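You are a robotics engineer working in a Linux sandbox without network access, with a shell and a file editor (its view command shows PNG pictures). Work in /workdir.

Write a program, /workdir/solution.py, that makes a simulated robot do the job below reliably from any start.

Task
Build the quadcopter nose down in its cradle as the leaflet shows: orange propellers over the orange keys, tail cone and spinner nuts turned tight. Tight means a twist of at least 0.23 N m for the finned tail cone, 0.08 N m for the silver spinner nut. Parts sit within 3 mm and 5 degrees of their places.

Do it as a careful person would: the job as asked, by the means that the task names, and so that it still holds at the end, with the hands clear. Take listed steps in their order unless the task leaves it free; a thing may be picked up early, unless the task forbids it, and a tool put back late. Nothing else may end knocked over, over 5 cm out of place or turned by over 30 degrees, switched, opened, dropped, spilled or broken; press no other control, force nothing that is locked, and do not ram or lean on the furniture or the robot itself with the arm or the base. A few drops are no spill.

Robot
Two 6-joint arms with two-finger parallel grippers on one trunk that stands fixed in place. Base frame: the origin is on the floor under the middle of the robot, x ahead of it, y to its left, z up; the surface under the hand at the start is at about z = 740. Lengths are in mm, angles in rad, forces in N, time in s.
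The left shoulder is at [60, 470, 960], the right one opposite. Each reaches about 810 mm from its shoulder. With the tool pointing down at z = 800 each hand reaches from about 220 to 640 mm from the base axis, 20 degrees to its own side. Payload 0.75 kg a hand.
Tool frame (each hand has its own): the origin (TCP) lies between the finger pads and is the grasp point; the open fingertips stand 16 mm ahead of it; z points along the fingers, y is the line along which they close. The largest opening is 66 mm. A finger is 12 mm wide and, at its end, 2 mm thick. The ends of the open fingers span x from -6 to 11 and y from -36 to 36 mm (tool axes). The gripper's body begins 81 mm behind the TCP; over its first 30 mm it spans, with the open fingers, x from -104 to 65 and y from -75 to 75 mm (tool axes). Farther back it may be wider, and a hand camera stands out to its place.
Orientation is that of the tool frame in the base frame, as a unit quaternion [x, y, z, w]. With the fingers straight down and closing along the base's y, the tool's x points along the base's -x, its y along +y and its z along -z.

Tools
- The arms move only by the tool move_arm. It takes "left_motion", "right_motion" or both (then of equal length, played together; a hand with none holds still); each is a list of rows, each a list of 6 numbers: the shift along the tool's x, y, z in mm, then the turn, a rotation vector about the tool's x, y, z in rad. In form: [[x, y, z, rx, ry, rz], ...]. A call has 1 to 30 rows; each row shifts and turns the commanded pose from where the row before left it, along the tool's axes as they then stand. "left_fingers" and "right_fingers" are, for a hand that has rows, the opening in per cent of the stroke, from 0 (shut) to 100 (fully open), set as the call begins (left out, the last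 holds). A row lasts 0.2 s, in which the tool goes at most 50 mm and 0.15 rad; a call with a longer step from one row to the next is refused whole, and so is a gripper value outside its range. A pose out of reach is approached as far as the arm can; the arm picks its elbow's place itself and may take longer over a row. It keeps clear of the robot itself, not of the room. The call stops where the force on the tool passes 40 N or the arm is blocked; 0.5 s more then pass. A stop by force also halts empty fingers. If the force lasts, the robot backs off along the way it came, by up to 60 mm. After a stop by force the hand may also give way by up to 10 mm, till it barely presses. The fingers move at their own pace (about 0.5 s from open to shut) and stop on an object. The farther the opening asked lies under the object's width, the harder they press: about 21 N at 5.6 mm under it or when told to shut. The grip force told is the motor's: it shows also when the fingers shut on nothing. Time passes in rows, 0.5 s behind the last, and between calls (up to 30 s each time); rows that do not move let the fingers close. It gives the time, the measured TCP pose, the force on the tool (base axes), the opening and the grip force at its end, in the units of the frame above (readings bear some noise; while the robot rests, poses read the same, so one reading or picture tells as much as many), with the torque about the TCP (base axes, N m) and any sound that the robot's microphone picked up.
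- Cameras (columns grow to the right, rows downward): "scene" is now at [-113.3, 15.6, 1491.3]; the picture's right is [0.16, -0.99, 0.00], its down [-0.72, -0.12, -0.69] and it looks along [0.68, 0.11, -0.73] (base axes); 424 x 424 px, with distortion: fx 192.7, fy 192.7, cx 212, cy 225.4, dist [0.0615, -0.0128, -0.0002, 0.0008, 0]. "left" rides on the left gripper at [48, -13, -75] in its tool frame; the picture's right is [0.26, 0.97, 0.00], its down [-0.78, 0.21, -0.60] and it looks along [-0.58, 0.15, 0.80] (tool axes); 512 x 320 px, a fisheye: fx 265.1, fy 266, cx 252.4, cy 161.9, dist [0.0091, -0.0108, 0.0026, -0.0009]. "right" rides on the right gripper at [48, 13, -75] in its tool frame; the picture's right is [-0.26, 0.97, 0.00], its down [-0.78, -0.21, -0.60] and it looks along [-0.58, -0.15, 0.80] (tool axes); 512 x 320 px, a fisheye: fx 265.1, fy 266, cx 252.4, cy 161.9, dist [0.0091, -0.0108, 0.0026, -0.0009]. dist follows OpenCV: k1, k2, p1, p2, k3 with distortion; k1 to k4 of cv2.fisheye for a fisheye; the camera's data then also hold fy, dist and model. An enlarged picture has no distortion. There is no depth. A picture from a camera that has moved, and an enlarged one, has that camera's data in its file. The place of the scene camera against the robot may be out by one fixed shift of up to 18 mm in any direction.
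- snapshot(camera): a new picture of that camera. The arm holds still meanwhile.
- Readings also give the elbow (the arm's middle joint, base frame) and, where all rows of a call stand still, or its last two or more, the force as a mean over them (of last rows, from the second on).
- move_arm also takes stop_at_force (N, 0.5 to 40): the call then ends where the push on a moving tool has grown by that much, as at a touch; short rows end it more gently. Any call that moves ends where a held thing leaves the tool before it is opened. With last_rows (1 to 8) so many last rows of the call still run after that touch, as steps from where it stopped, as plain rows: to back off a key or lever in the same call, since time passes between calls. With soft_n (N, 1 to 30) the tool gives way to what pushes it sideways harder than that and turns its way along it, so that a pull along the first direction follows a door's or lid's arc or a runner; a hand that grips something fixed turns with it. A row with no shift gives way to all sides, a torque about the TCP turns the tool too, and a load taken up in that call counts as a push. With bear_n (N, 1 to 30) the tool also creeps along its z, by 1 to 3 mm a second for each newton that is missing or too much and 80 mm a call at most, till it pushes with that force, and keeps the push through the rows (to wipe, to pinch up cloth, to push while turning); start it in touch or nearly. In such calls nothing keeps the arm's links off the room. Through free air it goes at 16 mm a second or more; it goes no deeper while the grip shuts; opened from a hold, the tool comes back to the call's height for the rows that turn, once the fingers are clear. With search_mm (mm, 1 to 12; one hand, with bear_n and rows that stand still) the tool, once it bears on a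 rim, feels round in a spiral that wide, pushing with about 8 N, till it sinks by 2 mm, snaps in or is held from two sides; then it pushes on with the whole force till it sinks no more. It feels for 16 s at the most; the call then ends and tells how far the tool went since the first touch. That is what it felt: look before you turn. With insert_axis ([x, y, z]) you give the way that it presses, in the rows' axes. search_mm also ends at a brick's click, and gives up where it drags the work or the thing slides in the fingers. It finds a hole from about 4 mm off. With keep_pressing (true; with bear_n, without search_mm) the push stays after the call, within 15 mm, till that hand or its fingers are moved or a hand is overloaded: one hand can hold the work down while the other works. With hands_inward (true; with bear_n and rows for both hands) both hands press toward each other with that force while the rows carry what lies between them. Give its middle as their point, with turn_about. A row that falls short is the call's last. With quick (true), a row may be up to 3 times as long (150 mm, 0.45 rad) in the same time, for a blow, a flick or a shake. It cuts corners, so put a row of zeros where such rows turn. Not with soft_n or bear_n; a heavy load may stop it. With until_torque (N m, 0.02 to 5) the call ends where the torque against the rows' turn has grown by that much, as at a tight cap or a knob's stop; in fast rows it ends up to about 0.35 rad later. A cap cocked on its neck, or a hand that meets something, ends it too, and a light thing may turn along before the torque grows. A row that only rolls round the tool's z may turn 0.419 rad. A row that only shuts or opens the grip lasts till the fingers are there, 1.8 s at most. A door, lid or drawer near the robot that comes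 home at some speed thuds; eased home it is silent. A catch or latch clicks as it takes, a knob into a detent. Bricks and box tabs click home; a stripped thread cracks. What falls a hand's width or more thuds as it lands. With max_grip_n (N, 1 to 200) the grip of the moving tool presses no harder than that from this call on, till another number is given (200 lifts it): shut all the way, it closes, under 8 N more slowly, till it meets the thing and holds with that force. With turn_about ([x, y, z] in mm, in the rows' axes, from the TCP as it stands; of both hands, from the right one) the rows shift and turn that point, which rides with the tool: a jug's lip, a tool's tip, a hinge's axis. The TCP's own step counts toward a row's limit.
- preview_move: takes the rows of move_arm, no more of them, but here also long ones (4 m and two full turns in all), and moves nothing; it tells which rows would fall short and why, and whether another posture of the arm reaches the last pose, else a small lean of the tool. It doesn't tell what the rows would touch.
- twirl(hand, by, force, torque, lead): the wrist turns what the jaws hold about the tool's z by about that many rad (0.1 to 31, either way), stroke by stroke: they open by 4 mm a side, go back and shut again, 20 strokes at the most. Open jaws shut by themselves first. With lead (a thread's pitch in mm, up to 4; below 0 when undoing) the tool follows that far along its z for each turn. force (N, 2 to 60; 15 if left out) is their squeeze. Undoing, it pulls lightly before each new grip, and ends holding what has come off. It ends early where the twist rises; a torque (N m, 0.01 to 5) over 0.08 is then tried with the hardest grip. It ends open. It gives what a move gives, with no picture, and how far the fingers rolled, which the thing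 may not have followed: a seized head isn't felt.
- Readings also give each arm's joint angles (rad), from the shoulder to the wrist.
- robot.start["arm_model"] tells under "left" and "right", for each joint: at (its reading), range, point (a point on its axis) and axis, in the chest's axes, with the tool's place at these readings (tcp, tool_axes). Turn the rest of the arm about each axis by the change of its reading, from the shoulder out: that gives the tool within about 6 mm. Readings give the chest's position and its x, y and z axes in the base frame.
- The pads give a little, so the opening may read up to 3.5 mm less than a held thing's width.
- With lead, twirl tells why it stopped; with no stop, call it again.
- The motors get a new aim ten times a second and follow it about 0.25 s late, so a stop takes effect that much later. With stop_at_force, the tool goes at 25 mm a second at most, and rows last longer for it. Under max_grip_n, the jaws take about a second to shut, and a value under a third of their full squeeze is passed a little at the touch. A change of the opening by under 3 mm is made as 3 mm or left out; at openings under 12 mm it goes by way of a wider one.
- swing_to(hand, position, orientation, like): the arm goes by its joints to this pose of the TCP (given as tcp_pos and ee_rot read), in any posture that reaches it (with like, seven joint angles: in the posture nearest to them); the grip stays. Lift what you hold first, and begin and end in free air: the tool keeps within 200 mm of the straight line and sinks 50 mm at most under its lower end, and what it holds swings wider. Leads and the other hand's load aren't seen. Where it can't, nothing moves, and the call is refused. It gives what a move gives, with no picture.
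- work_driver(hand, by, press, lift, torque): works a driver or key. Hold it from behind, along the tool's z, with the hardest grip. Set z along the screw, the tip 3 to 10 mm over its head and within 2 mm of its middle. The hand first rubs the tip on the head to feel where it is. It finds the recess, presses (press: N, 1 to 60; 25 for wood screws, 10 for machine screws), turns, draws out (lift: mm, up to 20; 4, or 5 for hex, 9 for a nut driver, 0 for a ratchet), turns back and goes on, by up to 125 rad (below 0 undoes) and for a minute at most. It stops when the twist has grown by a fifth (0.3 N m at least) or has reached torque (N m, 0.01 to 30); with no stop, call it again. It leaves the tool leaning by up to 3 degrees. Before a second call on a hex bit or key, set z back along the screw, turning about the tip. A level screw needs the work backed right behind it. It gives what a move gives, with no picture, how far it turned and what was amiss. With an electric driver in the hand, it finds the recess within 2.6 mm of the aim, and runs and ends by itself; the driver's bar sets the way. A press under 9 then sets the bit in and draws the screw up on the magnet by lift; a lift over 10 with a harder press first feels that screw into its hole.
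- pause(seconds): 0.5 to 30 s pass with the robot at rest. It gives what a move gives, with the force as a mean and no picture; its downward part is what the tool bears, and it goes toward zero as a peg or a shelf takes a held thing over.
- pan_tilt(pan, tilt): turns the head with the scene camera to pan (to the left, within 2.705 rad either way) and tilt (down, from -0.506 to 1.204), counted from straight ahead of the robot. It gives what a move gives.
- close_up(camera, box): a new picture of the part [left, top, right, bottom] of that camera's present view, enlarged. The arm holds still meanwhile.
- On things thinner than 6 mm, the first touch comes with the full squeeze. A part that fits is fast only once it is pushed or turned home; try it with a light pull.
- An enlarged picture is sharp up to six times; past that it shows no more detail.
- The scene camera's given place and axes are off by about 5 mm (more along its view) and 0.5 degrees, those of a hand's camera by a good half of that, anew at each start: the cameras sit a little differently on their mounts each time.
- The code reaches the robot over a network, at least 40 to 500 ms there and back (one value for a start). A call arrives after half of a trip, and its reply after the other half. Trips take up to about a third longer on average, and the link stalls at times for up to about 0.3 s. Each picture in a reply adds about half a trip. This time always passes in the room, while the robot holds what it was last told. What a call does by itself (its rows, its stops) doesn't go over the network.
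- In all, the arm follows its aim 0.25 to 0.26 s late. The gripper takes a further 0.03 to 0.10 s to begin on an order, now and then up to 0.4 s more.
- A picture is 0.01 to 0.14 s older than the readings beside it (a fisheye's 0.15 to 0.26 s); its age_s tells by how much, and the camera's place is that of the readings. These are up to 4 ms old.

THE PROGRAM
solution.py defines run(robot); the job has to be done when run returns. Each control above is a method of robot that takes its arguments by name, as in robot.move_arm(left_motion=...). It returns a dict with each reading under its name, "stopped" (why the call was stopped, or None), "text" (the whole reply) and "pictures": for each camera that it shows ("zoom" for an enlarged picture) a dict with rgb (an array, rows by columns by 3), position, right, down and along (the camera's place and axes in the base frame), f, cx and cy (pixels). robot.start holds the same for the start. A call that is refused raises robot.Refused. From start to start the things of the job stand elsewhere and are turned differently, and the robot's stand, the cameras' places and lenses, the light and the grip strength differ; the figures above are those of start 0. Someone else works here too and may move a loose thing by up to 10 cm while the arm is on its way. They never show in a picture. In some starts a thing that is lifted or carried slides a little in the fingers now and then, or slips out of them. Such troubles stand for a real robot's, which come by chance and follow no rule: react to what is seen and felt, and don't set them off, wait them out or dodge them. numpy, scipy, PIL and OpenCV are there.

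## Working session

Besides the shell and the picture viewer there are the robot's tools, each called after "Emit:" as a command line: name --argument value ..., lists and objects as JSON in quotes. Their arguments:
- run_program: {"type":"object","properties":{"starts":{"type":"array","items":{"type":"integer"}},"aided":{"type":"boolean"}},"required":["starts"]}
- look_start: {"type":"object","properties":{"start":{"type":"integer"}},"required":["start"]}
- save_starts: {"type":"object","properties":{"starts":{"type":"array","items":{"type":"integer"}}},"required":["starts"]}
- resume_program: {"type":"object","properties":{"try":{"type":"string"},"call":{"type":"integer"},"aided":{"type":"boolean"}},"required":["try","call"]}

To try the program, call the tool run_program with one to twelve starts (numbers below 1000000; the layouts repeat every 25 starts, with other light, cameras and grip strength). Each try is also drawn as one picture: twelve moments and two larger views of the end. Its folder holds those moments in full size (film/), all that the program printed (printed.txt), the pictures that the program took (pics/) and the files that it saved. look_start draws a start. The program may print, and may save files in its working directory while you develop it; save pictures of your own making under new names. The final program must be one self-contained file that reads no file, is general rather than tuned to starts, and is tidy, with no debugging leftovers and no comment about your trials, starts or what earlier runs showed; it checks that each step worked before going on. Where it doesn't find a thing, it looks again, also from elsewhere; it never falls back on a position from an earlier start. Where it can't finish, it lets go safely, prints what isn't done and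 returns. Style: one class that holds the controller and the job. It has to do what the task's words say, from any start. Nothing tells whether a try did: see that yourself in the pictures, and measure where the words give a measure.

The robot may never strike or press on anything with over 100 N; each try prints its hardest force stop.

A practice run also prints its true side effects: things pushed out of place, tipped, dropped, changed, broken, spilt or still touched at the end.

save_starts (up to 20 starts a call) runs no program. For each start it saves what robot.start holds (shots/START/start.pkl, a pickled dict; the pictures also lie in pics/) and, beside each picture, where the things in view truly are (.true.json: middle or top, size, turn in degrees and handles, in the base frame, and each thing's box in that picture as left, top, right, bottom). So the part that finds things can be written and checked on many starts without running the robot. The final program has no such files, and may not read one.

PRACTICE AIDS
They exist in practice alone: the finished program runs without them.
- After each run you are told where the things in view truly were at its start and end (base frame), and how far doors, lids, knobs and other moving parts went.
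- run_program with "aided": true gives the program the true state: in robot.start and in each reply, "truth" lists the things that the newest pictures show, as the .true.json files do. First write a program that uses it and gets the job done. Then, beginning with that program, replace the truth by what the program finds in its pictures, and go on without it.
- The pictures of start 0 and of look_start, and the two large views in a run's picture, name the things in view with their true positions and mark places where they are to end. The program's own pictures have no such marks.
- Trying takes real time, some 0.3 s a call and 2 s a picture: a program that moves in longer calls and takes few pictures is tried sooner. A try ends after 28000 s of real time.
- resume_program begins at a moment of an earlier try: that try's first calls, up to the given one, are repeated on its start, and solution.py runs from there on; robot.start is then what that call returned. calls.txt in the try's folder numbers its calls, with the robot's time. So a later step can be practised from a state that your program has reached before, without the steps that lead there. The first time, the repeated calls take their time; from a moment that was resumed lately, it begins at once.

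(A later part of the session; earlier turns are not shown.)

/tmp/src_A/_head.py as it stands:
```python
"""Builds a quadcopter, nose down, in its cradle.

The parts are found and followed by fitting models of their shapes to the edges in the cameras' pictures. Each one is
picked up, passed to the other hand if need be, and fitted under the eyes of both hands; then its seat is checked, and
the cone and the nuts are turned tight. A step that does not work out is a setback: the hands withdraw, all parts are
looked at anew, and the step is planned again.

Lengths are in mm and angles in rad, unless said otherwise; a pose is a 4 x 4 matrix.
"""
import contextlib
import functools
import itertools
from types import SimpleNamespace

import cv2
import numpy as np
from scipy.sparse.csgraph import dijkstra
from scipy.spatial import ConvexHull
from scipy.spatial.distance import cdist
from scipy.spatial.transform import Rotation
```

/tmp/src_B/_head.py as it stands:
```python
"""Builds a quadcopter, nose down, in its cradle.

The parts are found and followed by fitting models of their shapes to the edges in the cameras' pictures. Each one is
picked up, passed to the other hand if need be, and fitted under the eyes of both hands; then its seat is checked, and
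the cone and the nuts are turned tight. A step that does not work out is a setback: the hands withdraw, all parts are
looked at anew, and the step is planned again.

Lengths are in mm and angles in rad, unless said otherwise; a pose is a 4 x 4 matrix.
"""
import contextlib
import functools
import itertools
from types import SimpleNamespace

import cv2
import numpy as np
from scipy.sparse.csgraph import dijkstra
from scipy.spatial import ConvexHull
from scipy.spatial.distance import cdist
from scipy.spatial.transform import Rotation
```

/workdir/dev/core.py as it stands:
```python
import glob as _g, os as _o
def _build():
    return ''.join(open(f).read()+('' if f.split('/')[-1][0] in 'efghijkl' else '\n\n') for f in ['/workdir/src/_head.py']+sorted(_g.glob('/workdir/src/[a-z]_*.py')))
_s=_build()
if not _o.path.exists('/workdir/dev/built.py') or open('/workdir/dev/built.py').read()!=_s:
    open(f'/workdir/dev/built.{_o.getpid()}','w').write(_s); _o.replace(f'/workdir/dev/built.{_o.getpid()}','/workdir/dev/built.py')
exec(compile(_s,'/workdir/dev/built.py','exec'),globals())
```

```bash
cd /workdir; grep -v " fit \|TEXT" runs/059_start220/log.txt | grep -n "" | sed -n '/SEAT 13 pack/,/CHECKPOINT t3/p' | head -70 | cut -c1-240; ls runs/059_start220 | head -50; cat dev/harness.py
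```

```text
126:[603s cpu83 c474] SEAT 13 pack [488.37 106.31 853.66]
127:[610s cpu84 c477]    oriented pack False
128:[619s cpu85 c480]    oriented pack True
129:[619s cpu85 c480] pick_for pack [2.29 0.83] [0.11 2.38] [ inf 3.46]
130:[626s cpu85 c482]    oriented pack True
131:[628s cpu85 c484]    oriented pack True
132:[632s cpu85 c487] grip pack width 30.4 29.0 [-0.59  0.03 -0.37  0.44 -0.18 -0.69]
133:[634s cpu85 c489]    oriented pack True
134:[634s cpu85 c489] fetch right 4.011986164720459 False
135:[634s cpu85 c489]   NO ROUTE right [0.74 1.13 0.2  0.8  1.14 2.22] strain inf room [20.09 19.8 ]
136:[634s cpu85 c489]   NO ROUTE right [0.74 1.13 0.2  0.8  1.14 2.22] strain inf room [20.09 19.8 ]
137:[634s cpu85 c489]   NO ROUTE right [0.74 1.13 0.2  0.8  1.14 2.22] strain inf room [20.09 19.8 ]
138:[634s cpu85 c489]   NO ROUTE right [0.74 1.13 0.2  0.8  1.14 2.22] strain inf room [20.09 19.8 ]
139:[634s cpu85 c489] SETBACK RuntimeError('the right arm finds no way') reach:2034 < line_up:2292 < fit:2384 < install:2759 < install:81 < advance:2839
140:[634s cpu85 c489] CHECKPOINT t1 488 MB
141:[634s cpu86 c490]    oriented pack True
142:[634s cpu86 c496] SEAT 13 pack [488.31 106.26 853.62]
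143:[634s cpu86 c496] fetch right 4.050662304275819 False
144:[634s cpu86 c496]   NO ROUTE right [0.74 1.13 0.2  0.8  1.14 2.22] strain inf room [20.   19.81]
145:[634s cpu86 c496]   NO ROUTE right [0.74 1.13 0.2  0.8  1.14 2.22] strain inf room [20.   19.81]
146:[634s cpu86 c496]   NO ROUTE right [0.74 1.13 0.2  0.8  1.14 2.22] strain inf room [20.   19.81]
147:[634s cpu86 c496]   NO ROUTE right [0.74 1.13 0.2  0.8  1.14 2.22] strain inf room [20.   19.81]
148:[634s cpu86 c496] SETBACK RuntimeError('the right arm finds no way') reach:2034 < line_up:2292 < fit:2384 < install:2759 < install:81 < advance:2839
149:[634s cpu86 c496] CHECKPOINT t2 488 MB
150:[634s cpu87 c497]    oriented pack True
151:[634s cpu87 c503] SEAT 13 pack [488.31 106.26 853.61]
152:[634s cpu87 c503] fetch right 4.068051630013033 False
153:[634s cpu87 c503]   NO ROUTE right [0.74 1.13 0.2  0.8  1.14 2.22] strain inf room [20.02 19.81]
154:[634s cpu87 c503]   NO ROUTE right [0.74 1.13 0.2  0.8  1.14 2.22] strain inf room [20.02 19.81]
155:[634s cpu87 c503]   NO ROUTE right [0.74 1.13 0.2  0.8  1.14 2.22] strain inf room [20.02 19.81]
156:[634s cpu87 c503]   NO ROUTE right [0.74 1.13 0.2  0.8  1.14 2.22] strain inf room [20.02 19.81]
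157:[634s cpu87 c503] SETBACK RuntimeError('the right arm finds no way') reach:2034 < line_up:2292 < fit:2384 < install:2759 < install:81 < advance:2839
158:[634s cpu87 c503] CHECKPOINT t3 488 MB
160:[634s cpu88 c510] SEAT 13 pack [488.31 106.26 853.61]
161:[634s cpu88 c510] fetch right 4.0798178293296985 False
162:[634s cpu88 c510]   NO ROUTE right [0.74 1.13 0.2  0.8  1.14 2.22] strain inf room [20.07 19.81]
163:[634s cpu88 c510]   NO ROUTE right [0.74 1.13 0.2  0.8  1.14 2.22] strain inf room [20.07 19.81]
164:[634s cpu88 c510]   NO ROUTE right [0.74 1.13 0.2  0.8  1.14 2.22] strain inf room [20.07 19.81]
165:[634s cpu88 c510]   NO ROUTE right [0.74 1.13 0.2  0.8  1.14 2.22] strain inf room [20.07 19.81]
166:[634s cpu88 c510] SETBACK RuntimeError('the right arm finds no way') reach:2034 < line_up:2292 < fit:2384 < install:2759 < install:81 < advance:2839
167:[634s cpu88 c510] CHECKPOINT t4 488 MB
168:[634s cpu89 c511]    oriented pack True
169:[634s cpu89 c517] SEAT 13 pack [488.31 106.26 853.61]
170:[634s cpu89 c517] fetch right 4.08091632562023 False
171:[634s cpu89 c517]   NO ROUTE right [0.74 1.13 0.2  0.8  1.14 2.22] strain inf room [19.91 19.81]
172:[634s cpu89 c517]   NO ROUTE right [0.74 1.13 0.2  0.8  1.14 2.22] strain inf room [19.91 19.81]
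173:[634s cpu89 c517]   NO ROUTE right [0.74 1.13 0.2  0.8  1.14 2.22] strain inf room [19.91 19.81]
174:[634s cpu89 c517]   NO ROUTE right [0.74 1.13 0.2  0.8  1.14 2.22] strain inf room [19.91 19.81]
175:[634s cpu89 c517] SETBACK RuntimeError('the right arm finds no way') reach:2034 < line_up:2292 < fit:2384 < install:2759 < install:81 < advance:2839
176:[634s cpu89 c517] CHECKPOINT t5 488 MB
177:[634s cpu89 c518]    oriented pack True
178:[634s cpu90 c524] SEAT 13 pack [488.31 106.25 853.61]
179:[634s cpu90 c524] fetch right 4.083814724804834 False
180:[634s cpu90 c524]   NO ROUTE right [0.74 1.13 0.2  0.8  1.13 2.22] strain inf room [19.58 19.82]
181:[634s cpu90 c524]   NO ROUTE right [0.74 1.13 0.2  0.8  1.13 2.22] strain inf room [19.58 19.82]
182:[634s cpu90 c524]   NO ROUTE right [0.74 1.13 0.2  0.8  1.13 2.22] strain inf room [19.58 19.82]
183:[634s cpu90 c524]   NO ROUTE right [0.74 1.13 0.2  0.8  1.13 2.22] strain inf room [19.58 19.82]
184:[634s cpu90 c524] SETBACK RuntimeError('the right arm finds no way') reach:2034 < line_up:2292 < fit:2384 < install:2759 < install:81 < advance:2839
185:[634s cpu90 c524] CHECKPOINT t6 488 MB
186:Traceback (most recent call last):
187:  File "/workdir/dev/built.py", line 2826, in attempt
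188:    return task()
189:  File "/workdir/dev/built.py", line 2839, in advance
190:    self.install(seat)
191:    ~~~~~~~~~~~~^^^^^^
192:  File "/workdir/dev/harness.py", line 81, in install
193:    super().install(seat); s.checkpoint(f's{sum(x.done for x in s.seats)}')
194:    ~~~~~~~~~~~~~~~^^^^^^
195:  File "/workdir/dev/built.py", line 2759, in install
196:    self.fit(thing, seat)
calls.txt
ck_fail.pkl
ck_s1.pkl
ck_s2.pkl
ck_s3.pkl
ck_s4.pkl
ck_s5.pkl
ck_t1.pkl
ck_t2.pkl
ck_t3.pkl
ck_t4.pkl
ck_t5.pkl
ck_t6.pkl
film
film.png
fits
log.pkl
log.txt
moves.pkl
pics
printed.txt
solution.py
from core import *
import pickle,os,time,sys,traceback,copy
np.set_printoptions(precision=2,suppress=True,linewidth=200)
class Stop(BaseException): pass
class _L:
    def write(s,t):
        with open('log.txt','a') as f: f.write(t)
    def flush(s): pass
LOG=_L() if '/runs/' in os.getcwd() else sys.stdout
def truth_kind(n):
    for k in ('fuselage','wing holder','parts holder','wing','pack','controller','cone','orange propeller','white propeller','nut'):
        if k in n: return k
def truth_pose(t,kind):
    sh=shape_of(*KINDS[kind].model); R=rz(np.radians(t['yaw']))
    if kind=='fuselage' and t['tilt']>170: R=R@rx(np.pi)
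    if kind=='wing': R=R@(ry(np.radians(t['tilt'])) if t['tilt']<30 else rx(np.radians(t['tilt'])))
    return pose(R,np.array(t['centre'])-R@sh.middle)
def draw(pic,fit,expected=None,shape=None,label=''):
    im=(255*(pic.rgb[...,::-1]/255.)**0.7).astype(np.uint8)
    if fit is not None:
        for (u,v),k in zip(project(pic,apply(fit.pose,fit.edges.points))+.5,fit.fits): im[max(int(v),0):int(v)+2,max(int(u),0):int(u)+2]=(0,255,0) if k>0.35 else (0,0,255)
    cv2.putText(im,label,(3,28),0,0.55,(0,255,255),1); return im
class Dev(Builder):
    verbose=1; setbacks=0; duds=[]
    def __init__(s,robot):
        s.log=[]; s.moves=[]; s.n=0; s.calls=0; s.tag=''; s.now=0; os.makedirs('fits',exist_ok=True); super().__init__(robot)
    def say(s,*a): print(f'[{s.now:.0f}s cpu{time.process_time():.0f} c{s.calls}]',*a,flush=True,file=LOG)
    def call(s,name,**k):
        r=super().call(name,**k); s.calls+=1; s.now=r['time']; s.last=r
        if s.now>getattr(s,'limit',3600): raise Stop('time')
        odd=[l for l in r['text'].split('\n') if l and not l.startswith(('time:','left_','right_','chest','head pan','left joints allow','right joints allow')) and not l.startswith('stops so far')]
        if odd and getattr(s,'texts',1): s.say('   TEXT',' | '.join(odd)[:300])
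        return r
    def follow(s,arm,path,*a,**k):
        q0=inverse(arm.hand,arm.read); path=np.array(path); prev=path[-2] if len(path)>1 else s.joints(arm)
        want=path[-1]-s.error_slopes(arm,path[-1])@arm.errors
        r=super().follow(arm,path,*a,**k)
        s.moves.append(dict(hand=arm.hand,q0=q0,want=want,last=path[-1]-prev,cmd=inverse(arm.hand,arm.command),q=inverse(arm.hand,arm.read),held=arm.held and arm.held.kind,tag=s.tag,rows=len(path)))
        return r
    def route(s,arm,goal,opening,care):
        r=super().route(arm,goal,opening,care)
        if r is None:
            s.last_goal=(arm.hand,goal,opening); ob=s.obstacles(arm)
            s.say('  NO ROUTE',arm.hand,goal,'strain',s.strain(arm,goal,GIVE),'room',s.clearance(arm,np.array([s.joints(arm),goal]),ob,25,opening,s.load(arm)))
        return r
    def close_up(s,camera,*a):
        p=super().close_up(camera,*a); s.calls+=1
        if getattr(s,'keep',0): s.log.append(dict(tag=s.tag,cam=camera.name,pic=dict(rgb=p.rgb,f=p.f,cx=p.centre[0]+.5,cy=p.centre[1]+.5,position=p.told[:3,3],right=p.told[:3,0],down=p.told[:3,1],along=p.told[:3,2]),
                C=s.where(camera),things=[(t.kind,s.where(t)) for t in s.things],arms={a.hand:(s.joints(a),a.opening,s.where(a)) for a in s.arms}))
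        return p
    def rated(s,pic,kind,fit,rate,rest): s.__dict__.setdefault('out',[]).append((kind,rate,fit))
    def scanned(s,p):
        im=(255*(p.rgb[...,::-1].clip(0,255)/255.)**.7).astype(np.uint8); out=s.__dict__.pop('out',[]); s.n+=1
        for kind,rate,fit in out:
            for (u,v),k in zip(project(p,apply(fit.pose,fit.edges.points))+.5,fit.fits): im[int(v):int(v)+p.zoom,int(u):int(u)+p.zoom]=((0,255,0) if k>0.35 else (0,0,255)) if hasattr(fit,'taken') else (255,0,255)
        cv2.imwrite(f'fits/{s.n}.jpg',im); s.say('  scan',s.n,' '.join(('' if hasattr(f,'taken') else '~')+f'{k[:4]} {r:.2f}' for k,r,f in out))
    def compare(s):
        """estimates against the truth seen so far (aided runs)"""
        tr=[(truth_kind(t['name']),np.array(t['centre'])) for t in s.robot.truth.values()]; D=[]
        for t in s.things:
            c=[c-s.middle(t) for k,c in tr if k==t.kind]
            if c: D.append((t.kind,min(c,key=np.linalg.norm)))
        if D:
            off=np.median([d for k,d in D],0); s.say('TRUTH offset',off,'worst',' '.join(f'{k[:4]}{(d-off).round(1)}' for k,d in sorted(D,key=lambda x:-np.linalg.norm(x[1]-off))[:4]))
    def seen(s,pic,camera,thing,expected,fit):
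        s.n+=1; d=gap(expected,fit.pose); mv=apply(fit.pose,thing.shape.middle)-apply(expected,thing.shape.middle)
        lab=f'{s.n} {camera.name} {thing.kind} q{fit.quality:.2f} n{fit.count} d{np.hypot(*mv[:2]):.1f}/{mv[2]:.1f} r{np.degrees(np.linalg.norm(d[3:])):.1f}'
        cv2.imwrite(f'fits/{s.n}.jpg',draw(pic,fit,label=lab))
        if s.verbose: s.say('  fit',lab)
    def from_truth(s,truth,kinds=None):
        for t in truth:
            k=truth_kind(t['name'])
            if k in KINDS and (kinds is None or k in kinds): s.add_thing(k,truth_pose(t,k),spread(1.5,3))
    def spied(s,kind,spot):
        L=[t for t in getattr(s.robot,'latest',()) if kind in t['name'] and np.linalg.norm(np.array(t['centre'])-spot)<30]
        return [(t['centre'],t['yaw']) for t in L]
    def troubled(s,error):
        s.say('SETBACK',repr(error),' < '.join(f'{f.name}:{f.lineno}' for f in traceback.extract_tb(error.__traceback__)[:0:-1])); s.ntr=getattr(s,'ntr',0)+1; s.checkpoint(f't{s.ntr}')
        if s.ntr>getattr(s,'most',25) or s.setbacks>=getattr(s,'in_row',9): raise Stop('stop')
    def install(s,seat):
        super().install(seat); s.checkpoint(f's{sum(x.done for x in s.seats)}')
    def dump(s): pickle.dump(s.log,open('log.pkl','wb')); pickle.dump(s.moves,open('moves.pkl','wb'))
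    def checkpoint(s,name):
        d={k:v for k,v in vars(s).items() if k not in('robot','log','moves','last')}; shapes=[(t,t.shape) for t in s.things]
        for t in s.things: t.shape=None
        pickle.dump(d,open(f'ck_{name}.pkl','wb'))
        for t,sh in shapes: t.shape=sh
        s.say('CHECKPOINT',name,__import__('resource').getrusage(0).ru_maxrss//1024,'MB')
    @classmethod
    def resume(cls,robot,path):
        s=cls.__new__(cls); vars(s).update(pickle.load(open(path,'rb'))); s.robot=robot; s.log=[]; s.moves=[]; os.makedirs('fits',exist_ok=True)
        for t in s.things:
            t.shape=shape_of(*KINDS[t.kind].model); vars(t).setdefault('oriented',vars(t).get('upright',True)); vars(t).setdefault('doubts',0); t.fitted|=t.kind=='cradle'; vars(t).setdefault('sure',True); vars(t).setdefault('moves',0)
        for a in s.arms: a.way=[]
        s.patience=60
        for c in (s.scene,*[a.camera for a in s.arms]): vars(c).setdefault("gains",np.ones(3,np.float32))
        if not hasattr(s,'table'): s.table=s.add_node(np.eye(4),spread(0,0))
        for k,v in dict(seats=[],hint=None,duds=[],cradle=s.named('cradle')[0] if s.named('cradle') else None).items(): vars(s).setdefault(k,v)
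        return s
class Spy:
    def __init__(s,robot): s._r=robot; s.truth={}; s.latest=s._l=(); s.start=robot.start; s.Refused=robot.Refused
    def __getattr__(s,name):
        def call(**k):
            r=getattr(s._r,name)(**k)
            s.latest=r.get('truth') or getattr(s,'_l',()); s._l=s.latest
            for t in r.get('truth') or (): s.truth[t['name'],tuple(np.round(np.array(t['centre'])/4))]=t
            return r
        return call
def guarded(f):
    def run(robot):
        box=[]; robot=Spy(robot)
        try: f(robot,box)
        except (Exception,Stop):
            print(traceback.format_exc()[-400:]); print(traceback.format_exc(),file=LOG)
            if box: box[0].checkpoint('fail')
        finally:
            if box: box[0].dump()
    return run
def start0(robot,box):
    b=Dev.resume(robot,'/workdir/runs/010_start0/ck_cal.pkl'); box.append(b)
    for a in b.arms: a.leads=np.array([-FRICTION,FRICTION])
    for t in b.things:
        if t.kind!='cradle': t.pose=shift(11.5,3.5,.4)@t.pose
    b.add_thing('leaflet',pose(rz(.1),(668,160,740)),spread(1,1))
    return b
```

```bash
cd /workdir; cat src/l_job.py; cat src/h_plan.py
```

```text
    # ---- the job

    def add_seat(self, kind, on, T):
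        self.seats.append(SimpleNamespace(number=len(self.seats), kind=kind, on=on, pose=T, part=None, done=False))
        return self.seats[-1]

    def lay_out(self):
        """The seats of all parts, each on the one that bears it. The fuselage's keys lie along its x."""
        body = self.add_seat("fuselage", None, shift(0, 0, 184.3))
        for k in range(4):
            wing = self.add_seat("wing", body, pose(rz(k * np.pi / 2)) @ shift(105.1, 0, 0))
            self.add_seat("white propeller" if k % 2 else "orange propeller", wing, shift(0, 0, 18.1))
            self.add_seat("nut", wing, shift(0, 0, 24.9))
        for kind, z in (("pack", -70), ("controller", -8), ("cone", 0)):
            self.add_seat(kind, body, shift(0, 0, z))

    def remoteness(self, seat):
        return min(np.linalg.norm(self.seat_pose(seat)[:3, 3] - shoulder(hand)) for hand in HANDS)

    def next_seat(self):
        """In the leaflet's order; within a step the farthest first, while nothing stands before it."""
        return min((seat for seat in self.seats if not seat.done), default=None,
                   key=lambda seat: (STEPS[seat.kind], seat.part is None, -self.remoteness(seat)))

    def ghost(self, seat):
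        return shape_of(*KINDS[seat.kind].model), self.seat_pose(seat)

    def prospects(self, thing, *seats):
        """The obstacles among which the part will lie when its step has come and those seats are taken, too."""
        step_number = STEPS[thing.kind]
        return self.obstacles(but=[thing, *(each for each in self.lying() if STEPS[each.kind] < step_number)],
                              ghosts=[self.ghost(seat) for seat in self.seats
                                      if seat.part is None and (STEPS[seat.kind] < step_number or seat in seats)])

    def choose(self, seat):
        """The part for the seat: the one in hand, else the one that the growing craft would bar most."""
        parts = [thing for thing in self.named(seat.kind) if not thing.fitted]
        if not parts:
            raise Setback(f"no {seat.kind} is found")
        for thing in filter(self.holder, parts):
            return thing
        costs = np.array([self.pick_costs(thing, fine=0).min() for thing in parts])
        if np.isinf(costs.min()):
            return self.uncover(parts, seat)
        if seat.kind == "wing":
            wings = [each for each in self.seats if each.kind == "wing"]
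            later = np.array([self.pick_costs(thing, self.prospects(thing, *wings)).min() for thing in parts])
            costs -= 2 * (later - costs.clip(0, 20)).clip(0, 5)
        return parts[(costs + self.rng.uniform(0, 0.1 + 1.5 * self.setbacks, len(parts))).argmin()]

    def uncover(self, parts, seat):
        """Moves away a neighbour that keeps the hands from one of the parts, and gives that part."""
        for thing, neighbour in sorted(itertools.product(parts, self.lying()),
                                       key=lambda pair: np.linalg.norm(self.middle(pair[0]) - self.middle(pair[1])))[:10]:
            if (neighbour is not thing and np.isfinite(self.pick_costs(neighbour).min())
                    and np.isfinite(self.pick_costs(thing, self.obstacles(but=[thing, neighbour])).min())):
                self.move_aside(neighbour, self.prospects(neighbour, seat))
                return thing
        return self.rng.choice(parts)

    def clear_site(self, seat, chosen):
        """Moves away the parts that lie in the seat's way, or that no hand would get at under the craft."""
        shape, T = self.ghost(seat)
        for thing in self.lying():
            if thing is not chosen and thing.moves < 3:
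                obstacles = self.prospects(thing, seat)
                later = self.pick_costs(thing, obstacles).min()
                in_way = room(shape, T[None], gather([(thing.shape, self.where(thing))]), 8)[0] < 8
                if in_way or later > 4 and later > self.pick_costs(thing, fine=0).min() + 2.5:
                    thing.moves += 1
                    self.move_aside(thing, obstacles)

    def install(self, seat):
        for arm in self.arms:
            if arm.held and (arm.held.kind != seat.kind or seat.part):
                self.move_aside(arm.held, self.prospects(arm.held, seat))
        if seat.part is None:
            thing = self.choose(seat)
            if STEPS[seat.kind] <= STEPS["wing"] and not self.holder(thing):
                self.clear_site(seat, thing)
            self.fit(thing, seat)
        {"cone": self.screw_cone, "nut": self.screw_nut}.get(seat.kind, self.secure)(seat)
        seat.done = True

    def forget(self, thing):
        """Gives a part up for lost; it will be sought, first where it was."""
        self.hint = self.middle(thing)
        self.attach(thing, None)
        self.things.remove(thing)

    def note_loss(self, arm):
        """The hand has lost its part. If that was over its seat, it may be in it."""
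        thing, seat = arm.held, self.next_seat()
        arm.held = None
        if seat and seat.kind == thing.kind and seat.part is None:
            stand = self.standing(thing, seat)
            if stand.off < 12 and stand.height < KINDS[seat.kind].stroke + LIFT + 30:
                return self.take_seat(thing, seat)
        self.forget(thing)

    def withdraw(self, arm):
        """Takes the hand out of whatever it was doing."""
        arm.way = []
        for _ in range(3):
            if arm.held and arm.opening < arm.grip_width - 3:
                self.note_loss(arm)
            if arm.held is None and arm.squeeze > 5:
                self.set_fingers(arm, min(arm.opening + SPARE, STROKE))
            if self.clearance(arm, self.joints(arm)[None], self.obstacles(arm), 8, arm.opening, self.load(arm)) < 8:
                with contextlib.suppress(Setback):
                    self.lift(arm) if arm.held else self.back_off(arm, 30)

    def recover(self):
        """After a setback: clears the hands, and makes sure anew of where everything is."""
        arms = sorted(self.arms, key=lambda arm: arm.held is not None)
        for arm in arms:
            self.withdraw(arm)
        for arm in arms:
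            if arm.held is None:
                self.park(arm)
            elif self.check_hold(arm) is False and not self.look(arm.camera, arm.held, slack=9 * self.slip(arm)):
                if not self.look(self.scene, arm.held, slack=9 * self.slip(arm)) and arm.grip_width < 6:
                    self.note_loss(arm)
        for thing in self.lying():
            if self.look(self.scene, thing, slack=spread(3, 6)) is False:
                thing.sure = False
        if any(map(self.missing, PARTS)):
            self.scan_table()
        self.take_stock()

    def look_over(self):
        """Sees that the cone and the nuts, which hold all else, are still down; those that are not are to be done again."""
        for arm in self.arms:
            self.park(arm)
        for seat in self.seats:
            if KINDS[seat.kind].pitch:
                self.shaken(seat.part)
                if self.look(self.scene, seat.part) is False:
                    seat.done = self.gauge(seat).height < 2.5

    def attempt(self, task):
        """Does a task, anew after setbacks."""
        self.setbacks = 0
        while self.setbacks < 10 and self.patience:
            try:
                if self.setbacks and self.seats:
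                    self.recover()
                return task()
            except Exception as error:
                print(f"Setback: {error}.")
                self.troubled(error)  # DEV
                self.setbacks, self.patience = self.setbacks + 1, self.patience - 1
        raise Setback("too many setbacks")

    def troubled(self, error):   # DEV
        pass   # DEV

    def advance(self):
        if seat := self.next_seat():
            self.say('SEAT', seat.number, seat.kind, self.seat_pose(seat)[:3, 3])  # DEV
            self.install(seat)
        if self.next_seat() is None:
            self.look_over()

    def leave(self):
        """Puts down what the hands hold, and takes them clear."""
        for _, arm in itertools.product(range(3), self.arms):
                self.withdraw(arm)
                if arm.held:
                    self.move_aside(arm.held, self.obstacles(but=[arm.held]))
                self.park(arm)

    def build(self):
        try:
            self.attempt(self.get_ready)
            self.lay_out()
            for _ in range(3 * len(self.seats)):
                if not all(seat.done for seat in self.seats):
                    self.attempt(self.advance)
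        except Setback as error:
            print(f"Giving up: {error}.")
        self.leave()
        undone = [seat.kind for seat in self.seats if not seat.done] if self.seats else ["the whole craft"]
        print(f"Not done: {', '.join(undone)}." if undone else "The quadcopter is built.")


def run(robot):
    Builder(robot).build()
    # ---- planning grasps

    @staticmethod
    def pivoting(kind, grasps, poses):
        """A cost for the torque about the closing line that the part's weight has at these poses of it."""
        lever = np.cross(grasps[..., :3, 1], KINDS[kind].weight - apply(grasps, (PAD_X, 0, 10)))
        return np.abs((lever * poses[..., 2, :3]).sum(-1)) / 25

    def hold_costs(self, arm, tools, widths, rise, obstacles, fine=5):
        """What it costs to close or open the fingers at these poses, to back off from them and to rise by `rise`.

        The `fine` is added where room or reach barely suffice."""
        heights = np.linspace(rise, 0, int(np.ceil(rise / 20)), endpoint=False)
        stations = inverse(arm.hand, np.array([*(tools @ shift(0, 0, -back) for back in (0, 20, 45)),
                                               *(shift(0, 0, height) @ tools for height in heights)]))
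        strains, widths = self.strain(arm, stations, GIVE), np.broadcast_to(widths, len(tools))
        barely = np.isinf(self.strain(arm, stations)).any(0)
        cost = 0.6 * strains[0] + 0.4 * strains.max(0) + np.interp(tools[:, 2, 2], (-1, 0, 1), (0, 0.6, 3.5))
        cost[np.abs(stations - stations[0]).max((0, 2)) > 1.2] = np.inf
        needs = (0.5, 3, 6, *(0.5 + heights / 15).clip(0, 4))
        for width, (q, needed) in itertools.product(np.unique(widths), zip(stations, needs)):
            i = np.flatnonzero(np.isfinite(cost) & (widths == width))
            if len(i):
                spare = self.clearance(arm, q[i], obstacles, 7, min(width + SPARE, STROKE))
                cost[i] += np.where(spare > needed / 2 - 1, 1.5 * (1 - spare / 7) ** 2, np.inf)
                barely[i] |= spare < needed
        return cost + fine * barely

    def options(self, thing, poses, obstacles, rise=LIFT, fine=5):
        """The costs (arms, poses, turns, grasps of a sector) of holding the part at each of the poses."""
        grasps, poses = grasps_of(thing.kind), poses[:, None, None]
        tools = poses @ grasps.poses
        widths = np.broadcast_to(grasps.widths, tools.shape[:3]).ravel()
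        costs = [self.hold_costs(arm, tools.reshape(-1, 4, 4), widths, rise, obstacles, fine) for arm in self.arms]
        return np.reshape(costs, (2, *tools.shape[:3])) + self.pivoting(thing.kind, grasps.poses, poses)

    def pick_costs(self, thing, obstacles=None, fine=5):
        """The costs (arms, turns, grasps of a sector) of picking the part up."""
        obstacles = self.obstacles(but=[thing]) if obstacles is None else obstacles
        return self.options(thing, self.where(thing)[None], obstacles, fine=fine)[:, 0] + grasps_of(thing.kind).costs

    def seat_costs(self, thing, seat, later):
        """The costs (arms, grasps of a sector) of fitting the part, given what each way round costs later on."""
        part, costs = KINDS[thing.kind], grasps_of(thing.kind).costs
        poses = self.seat_pose(seat, part.drop) @ part.spins[:len(part.spins) // len(part.turns)]
        holds = self.options(thing, poses, self.obstacles(but=[thing]), part.stroke - part.drop + part.hover)
        return np.where(costs < LOOSE, (holds.min(2) + later[:len(poses), None]).min(1) + costs, np.inf)

    def free_places(self, thing, count, obstacles):
        """Poses in which the part would rest on the table or the tray, apart from all else and mostly between the arms,
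        and their costs."""
        spots = self.ground(np.c_[self.rng.uniform(245, 600, 2000), self.rng.normal(0, 220, 2000)])
        part, reach = KINDS[thing.kind], thing.shape.radius
        around = np.vstack([obstacles[:, 0], self.obstacles(but=[thing])[:, 0]])
        around = around[around[:, 2] > TABLE + TRAY[2] + 3]
        level = np.all([self.ground(spots + aside)[:, 2] == spots[:, 2] for aside in circle(reach + 6, 0, 8)], axis=0)
        apart = cdist(spots[:, :2], around[:, :2]).min(1)
        spots = spots[level & (apart > reach + 22) & self.on_table(spots, reach + 30)][:count]
        rests, i = np.array([resting(thing.kind, down) for down in part.rests]), self.rng.choice(len(part.stable), len(spots))
        return pose(rz(self.rng.uniform(0, 2 * np.pi, len(spots))), spots) @ rests[i], np.take(part.stable, i)

    def relay(self, thing, final, obstacles):
        """Places to put the part down in between, what the rest of the way costs from each, and what it costs from
        each grasp of each arm, given the `final` costs of these."""
        grasps = grasps_of(thing.kind)
        places, extra = self.free_places(thing, np.clip(25000 // grasps.poses[..., 0, 0].size, 40, 150), obstacles)
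        holds = self.options(thing, places, obstacles).min(2)
        costs = np.minimum(final[::-1].min(1, keepdims=True) + 7, 25)
        for _ in range(2):
            onward = (holds + (np.minimum(final, costs) + grasps.costs)[:, None]).min((0, 2), initial=np.inf) + 2 + extra
            costs = (holds + onward[:, None]).min(1, initial=np.inf)
        return SimpleNamespace(places=places, onward=onward, costs=costs)

    def best_place(self, arm, relay, leans=(0,)):
        """The cost and the pose of the best of the relay's places for the part, as the hand holds it.

        It may be set down leaning by one of those angles about the fingers' closing line, the first that will do."""
        thing, turns = arm.held, KINDS[arm.held.kind].turns
        level = (relay.places[:, None] @ turns).reshape(-1, 4, 4)
        for lean in leans if len(level) else ():
            poses = level @ inv(thing.pose) @ step(np.r_[0 * Y, lean * Y]) @ thing.pose
            poses[:, 2, 3] += np.subtract(*(apply(T, thing.shape.corners)[..., 2].min(-1) for T in (level, poses)))
            costs = (self.hold_costs(arm, poses @ inv(thing.pose), round(arm.grip_width), LIFT, self.obstacles(but=[thing]), 1)
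                     + np.repeat(relay.onward, len(turns)))
            if np.isfinite(costs.min()):
                return costs.min(), poses[costs.argmin()]
        return np.inf, None

    def exchange(self, giver, thing, first, width, costs):
        """The best handover from the grasp `first` to a grasp of the other hand, given those grasps' costs.

        Gives its cost, the giver's posture, and the new grasp's turn and number."""
        taker, grasps, best = self.other(giver), grasps_of(thing.kind), SimpleNamespace(cost=np.inf)
        turns, numbers = np.indices(grasps.poses.shape[:2]).reshape(2, -1)
        cost = (costs[numbers] + grasps.costs[numbers] + 1.5 * (1 + grasps.poses[turns, numbers, :3, 2] @ first[:3, 2])
                + self.rng.uniform(0, 0.4 * self.setbacks, len(numbers)))
        i = np.argsort(cost + self.rng.uniform(0, 0.7, len(cost)))[:min(np.isfinite(cost).sum(), 300)]
        hand = gather([(shape, first @ shift(0, 0, -back)) for back in (0, 25)
                       for shape in (fingers_shape(round(width)), fingers_shape(round(min(width + SPARE, STROKE))),
                                     shape_of(palm_model, SIDE[giver.hand]))])
        for back, w in itertools.product((0, 25), np.unique(grasps.widths)):
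            j = i[(grasps.widths[numbers[i]] == w) & np.isfinite(cost[i])]
            poses = grasps.poses[turns[j], numbers[j]] @ shift(0, 0, -back)
            spare = np.min([room(fingers_shape(round(opening)), poses, hand, 12) for opening in (w, min(w + SPARE, STROKE))]
                           + [room(shape_of(palm_model, SIDE[taker.hand]), poses, hand, 22) - 10], axis=0)
            cost[j] += np.where(spare > 4.5, (1 - spare / 12) ** 2, np.inf)
        i = i[np.argsort(cost[i])[:min(np.isfinite(cost[i]).sum(), 30)]]
        if not len(i):
            return best
        around, spots = self.obstacles(but=[thing]), self.rng.uniform((280, -170, 900), (480, 170, 1130), (5000, 3))
        spots = spots[cdist(spots, around[around[:, 0, 2] > 800, 0]).min(1) > 90 + thing.shape.radius][:2500]
        places = pose(Rotation.random(len(spots), self.rng).as_matrix(), spots) @ pose(p=-thing.shape.middle)

        def costs_at(arm, grasp):
            q = inverse(arm.hand, np.array([places @ grasp, places @ grasp @ shift(0, 0, -70)]))
            return q.swapaxes(0, 1), np.where(np.abs(q[0] - q[1]).max(-1) < 0.9,
                                              self.strain(arm, q).max(0) + self.pivoting(thing.kind, grasp, places), np.inf)

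        q1, cost1 = costs_at(giver, first)
        places, q1, cost1 = (a[np.isfinite(cost1)] for a in (places, q1, cost1 + 0.002 * (spots[:, 2] - 1000)))
        q2, cost2 = map(np.array, zip(*(costs_at(taker, grasps.poses[turns[k], numbers[k]]) for k in i)))
        total = cost[i, None] + cost1 + cost2
        k, p = np.unravel_index(np.argsort(total, axis=None)[:min(np.isfinite(total).sum(), 200)], total.shape)
        clear = np.min([self.clearance(arm, q[:, backed], around, 30, STROKE) for backed in (0, 1)
                        for arm, q in ((giver, q1[p]), (taker, q2[k, p]))], axis=0)
        for k, p in zip(k[clear >= 30][:15], p[clear >= 30]):
            if all(self.clearance(arm, q, gather(self.bodies(self.other(arm), others[0])[2:]), 20, STROKE).min() >= 20
                   and self.apart(arm, q, others[:1], 2).all()
                   for arm, q, others in ((taker, q2[k, p], q1[p]), (giver, q1[p], q2[k, p]))):
                return SimpleNamespace(cost=total[k, p], posture=q1[p, 0], turn=turns[i[k]], number=numbers[i[k]])
        return best
```

```bash
cd /workdir; cat src/j_build.py; grep -n "GIVE\|LOWEST\|HIGHEST\|STRETCHED\|CARES" src/a_geometry.py src/_head.py src/c_*.py src/b_*.py
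```

```text
    # ---- putting parts in place

    def base(self, seat):
        """The thing that bears the seat, or None while that is still to be fitted."""
        return seat.on.part if seat.on else self.cradle

    def seat_pose(self, seat, height=0.0):
        base = self.base(seat)
        return (self.where(base) if base else self.seat_pose(seat.on)) @ seat.pose @ shift(0, 0, height)

    def ideal_pose(self, seat):
        """Where the seat would be if no part had any play."""
        return (self.ideal_pose(seat.on) if seat.on else self.where(self.cradle)) @ seat.pose

    def standing(self, thing, seat):
        """How far the part's leading point is beside and above its place in the seat, and by how much the part leans."""
        D, lead = inv(self.seat_pose(seat)) @ self.where(thing), KINDS[thing.kind].lead
        offset = apply(D, lead) - lead
        return SimpleNamespace(aside=offset[:2], off=np.hypot(*offset[:2]), height=offset[2], lean=np.arccos(min(D[2, 2], 1)))

    def tell(self, tag, thing, seat, arm=None):  # DEV
        D, s = inv(self.seat_pose(seat)) @ self.where(thing), self.standing(thing, seat)  # DEV
        self.say(tag, thing.kind, np.r_[s.aside, s.height], 'rot', 57.3 * rlog(D[:3, :3] @ rz(-np.round(np.arctan2(D[1, 0], D[0, 0]) / (np.pi / 2)) * np.pi / 2)), *([self.last[arm.hand + '_ft_force'], arm.opening] if arm else []))  # DEV

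    def tool_for(self, arm, seat, height):
        return self.seat_pose(seat, height) @ inv(arm.held.pose)

    def best_spin(self, arm, seat, later):
        """What it costs to fit the part as the hand holds it, and which way round; a thread needs room for a first turn."""
        part = KINDS[seat.kind]
        costs = self.hold_costs(arm, self.seat_pose(seat, part.drop) @ part.spins @ inv(arm.held.pose), round(arm.grip_width),
                                part.stroke - part.drop + part.hover, self.obstacles(but=[arm.held]), 1)
        turning = sum(np.minimum(np.roll(costs, k), 6) / (k + 2) for k in range(1, 4 * bool(part.pitch)))
        best = (costs + turning + later).argmin()
        return costs[best] + later[best], part.spins[best]

    def glance(self, thing, base, slack=None):
        """Looks at both from where the cameras are. Tells whether any of them found the first."""
        return any([self.look(camera, thing, base, slack=slack) for camera in (*(arm.camera for arm in self.arms), self.scene)])

    def shaken(self, thing):
        """A part of the craft, and those that bear it, may have moved within their play."""
        while thing is not None:
            self.loosen(thing, KINDS[thing.kind].play)
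            thing = thing.parent

    def line_up(self, arm, seat):
        """Brings the held part above its seat, and the other hand's camera to watch."""
        thing, part, base = arm.held, KINDS[seat.kind], self.base(seat)
        self.reach(arm, self.tool_for(arm, seat, part.stroke + part.hover))
        seen = self.check_hold(arm)
        self.shaken(base)
        self.glance(base, thing)
        arm.way = [inverse(arm.hand, self.tool_for(arm, seat, height) @ shift(0, 0, -back))
                   for height in (part.stroke, part.drop - 8) for back in (0, 45)]
        if not (self.inspect(thing, [self.other(arm)], base, 0.3, part.lead, self.slip(arm)) or seen):
            raise Setback(f"the {thing.kind} is not seen in the hand")
        if not thing.oriented:
            raise Setback(f"the {thing.kind} is not seen to be the right way round")
        self.tell('lined', thing, seat, arm)  # DEV

    def land(self, arm, seat, aside):
        """Comes down to just above the seat's mouth, anew till the part stops in line with it, but for `aside`."""
        thing, part = arm.held, KINDS[seat.kind]
        for attempt in range(4):
            self.slide(arm, self.tool_for(arm, seat, part.stroke + 12), 5)
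            if attempt == 0:
                self.glance(thing, self.base(seat))
            self.slide(arm, self.seat_pose(seat) @ shift(*aside, part.stroke + 5) @ inv(thing.pose), 2.5)
            self.tell('   land', thing, seat, arm)  # DEV
            if np.linalg.norm(self.standing(thing, seat).aside - aside) < 0.6 + 0.1 * attempt:
                break

    def sink(self, arm, seat, height):
        """Lowers the held part towards a height above its seat, and looks where both are then, for they give way."""
        lead = KINDS[seat.kind].lead
        self.lower(arm, apply(arm.held.pose, lead), apply(self.seat_pose(seat, height), lead)[2])
        self.check_grip(arm)
        self.shaken(self.base(seat))
        seen = self.glance(arm.held, self.base(seat), self.slip(arm))  # DEV
        self.tell('sunk', arm.held, seat, arm)  # DEV
        return seen  # DEV
        return self.glance(arm.held, self.base(seat), self.slip(arm))

    def enter(self, arm, seat):
        """Pecks at the seat's mouth till the part is seen to be in it, or the seat comes up with it."""
        thing, part = arm.held, KINDS[seat.kind]
        way_in = min(part.stroke - part.drop, 5)
        for attempt in range(10):
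            self.land(arm, seat, self.rng.normal(size=2) * min(0.2 * attempt, 0.7))
            seen = self.sink(arm, seat, part.stroke - min(way_in + 2.5, 6))
            stand, level = self.standing(thing, seat), self.middle(thing)[2]
            if (seen or attempt > 2) and stand.height < part.stroke - way_in / 2 + 0.1 * attempt and stand.off < 2.5:
                return
            self.nudge(arm, 18 * Z, 4)
            self.shaken(self.base(seat))
            seen = self.glance(thing, self.base(seat), self.slip(arm))
            rise, parted = self.middle(thing)[2] - level, self.standing(thing, seat).height - stand.height
            self.say(f'   rise {rise:.1f} parted {parted:.1f}')  # DEV
            if seen and stand.height < part.stroke + 1.5 and stand.off < 2.5 and rise > 3.5 and parted < rise / 3:
                return self.nudge(arm, -16 * Z, 4)
        raise Setback(f"the {thing.kind} does not go in")

    def push_in(self, arm, seat):
        """Takes a part that has entered as deep as the hand can go. Where it sticks, it is eased and lined up anew;
        once it is well in, it may also be left to slide."""
        thing, part = arm.held, KINDS[seat.kind]
        heights = np.linspace(part.drop if part.pitch else 0, part.drop, 9)
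        costs = self.hold_costs(arm, np.array([self.tool_for(arm, seat, height) for height in heights]),
                                round(arm.grip_width), 0, self.obstacles(but=[thing]), 0)
        goal = heights[(np.minimum(costs, 20 - heights / 4) + heights / 8).argmin()]
        for tried in range(4):
            if self.standing(thing, seat).height > goal + 0.7:
                self.sink(arm, seat, goal - 1)
            height = self.standing(thing, seat).height
            if height < max(goal + 3, part.drop + 1 + tried * (part.stroke - part.drop) / 5):
                return
            self.slide(arm, self.tool_for(arm, seat, min(height + 2, part.stroke - 2)), 2.5, free=False)
        raise Setback(f"the {thing.kind} jams")

    def take_seat(self, thing, seat):
        """From now on the part counts as one of the craft; it may have slid down as far as it goes."""
        part = KINDS[seat.kind]
        height, keyless = min(self.standing(thing, seat).height, part.stroke), len(part.spins) > 4
        fall = max(height - part.drop * bool(part.pitch), 0)
        heading = gap(self.seat_pose(seat), self.where(thing))[5] * keyless
        self.reset(thing, self.base(seat), seat.pose @ pose(rz(heading), (0, 0, height - fall)),
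                   spread((0.3, 0.3, 0.7), (1, 1, 1 + 9 * keyless)))
        seat.part, seat.turned, seat.slack, thing.fitted = thing, -heading, spread((0.5, 0.5, 2 + fall / 2), 2), True

    def unseat(self, seat, seen=True):
        """The seat's part counts as a loose one again."""
        thing, seat.part, seat.done = seat.part, None, False
        thing.fitted = False
        if seen:
            self.attach(thing, None)
        else:
            self.forget(thing)

    def fit(self, thing, seat):
        arm = self.fetch(thing, seat)
        self.line_up(arm, seat)
        self.enter(arm, seat)
        self.push_in(arm, seat)
        if KINDS[seat.kind].pitch:
            self.first_turn(arm, seat)
        self.let_go(arm)
        self.take_seat(thing, seat)
        self.back_off(arm)
        arm.way = []

    def gauge(self, seat, within=0.5):
        """Measures how the part stands in its seat. One that is not in it counts as loose again, unless its thread holds it."""
        thing, part, base = seat.part, KINDS[seat.kind], self.base(seat)
        held = part.pitch and seat.turned > 1 and self.setbacks < 4
        self.shaken(thing)
        self.loosen(thing, spread((0.2, 0.2, 1.5), 1))
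        for slack, rise in [(seat.slack, 0)] * 2 if held else ((seat.slack, 0), (spread(7, 15), 0), (spread(7, 15), part.stroke)):
            thing.pose = thing.pose @ shift(0, 0, rise)
            if found := self.inspect(thing, self.arms, base, within, part.top, slack, dip=0.8 if thing.kind == "pack" else 0.35):
                break
            thing.pose = thing.pose @ shift(0, 0, -rise)
        stand = self.standing(thing, seat)
        self.tell(f'gauge {found}', thing, seat)  # DEV
        if found is None and not held:
            raise Setback(f"the {thing.kind} cannot be seen in its seat")
        if not held and (not found or stand.off > 3 or stand.height > part.stroke):
            self.unseat(seat, found)
            raise Setback(f"the {thing.kind} is not in its seat")
        return stand

    def press(self, seat):
        """Pushes the part home with the shut fingertips, if a hand gets at it."""
        thing, top = seat.part, np.array(KINDS[seat.kind].top)
        tools, above = self.seat_pose(seat) @ pokes(top), self.standing(thing, seat).height
        obstacles = self.obstacles(but=[thing], ghosts=[(thing.shape, self.seat_pose(seat, -2))])
        costs = np.array([self.hold_costs(arm, tools, -SPARE, above + 20, obstacles, 1) for arm in self.arms])
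        if np.isinf(costs.min()):
            return
        side, i = np.unravel_index((costs + self.rng.uniform(0, 0.5, costs.shape)).argmin(), costs.shape)
        arm, spot = self.arms[side], apply(self.seat_pose(seat), top)
        self.set_fingers(arm, 0)
        self.reach(arm, shift(0, 0, above + 20) @ tools[i])
        self.slide(arm, shift(0, 0, above + 5) @ tools[i], 4)
        self.lower(arm, apply(inv(tools[i]), spot), spot[2] - 3, 9)
        self.slide(arm, shift(0, 0, above + 20) @ tools[i])
        self.take_seat(thing, seat)

    def secure(self, seat):
        """Sees to it that the part is home. One that stays well out of its seat is to be taken out and fitted anew."""
        for tried in range(5):
            stand = self.gauge(seat)
            if stand.height < min(1.2 + 0.3 * tried, 2.4) and stand.lean < 0.07:
                return
            if tried < 4 and (tried or stand.height > 2):
                self.press(seat)
        if stand.height > 4 and np.isfinite(self.pick_costs(seat.part).min()):
            self.unseat(seat)
        raise Setback(f"the {seat.kind} does not go home")
src/a_geometry.py:114:LOWEST = np.array([-1.3, -1.2, 0.32, -2.9, 0.2, -2.93])     # joint limits, with the wrist always bent one way
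src/a_geometry.py:115:HIGHEST = np.array([2.0, 1.19, 2.95, 2.9, 2.1, 2.93])
```

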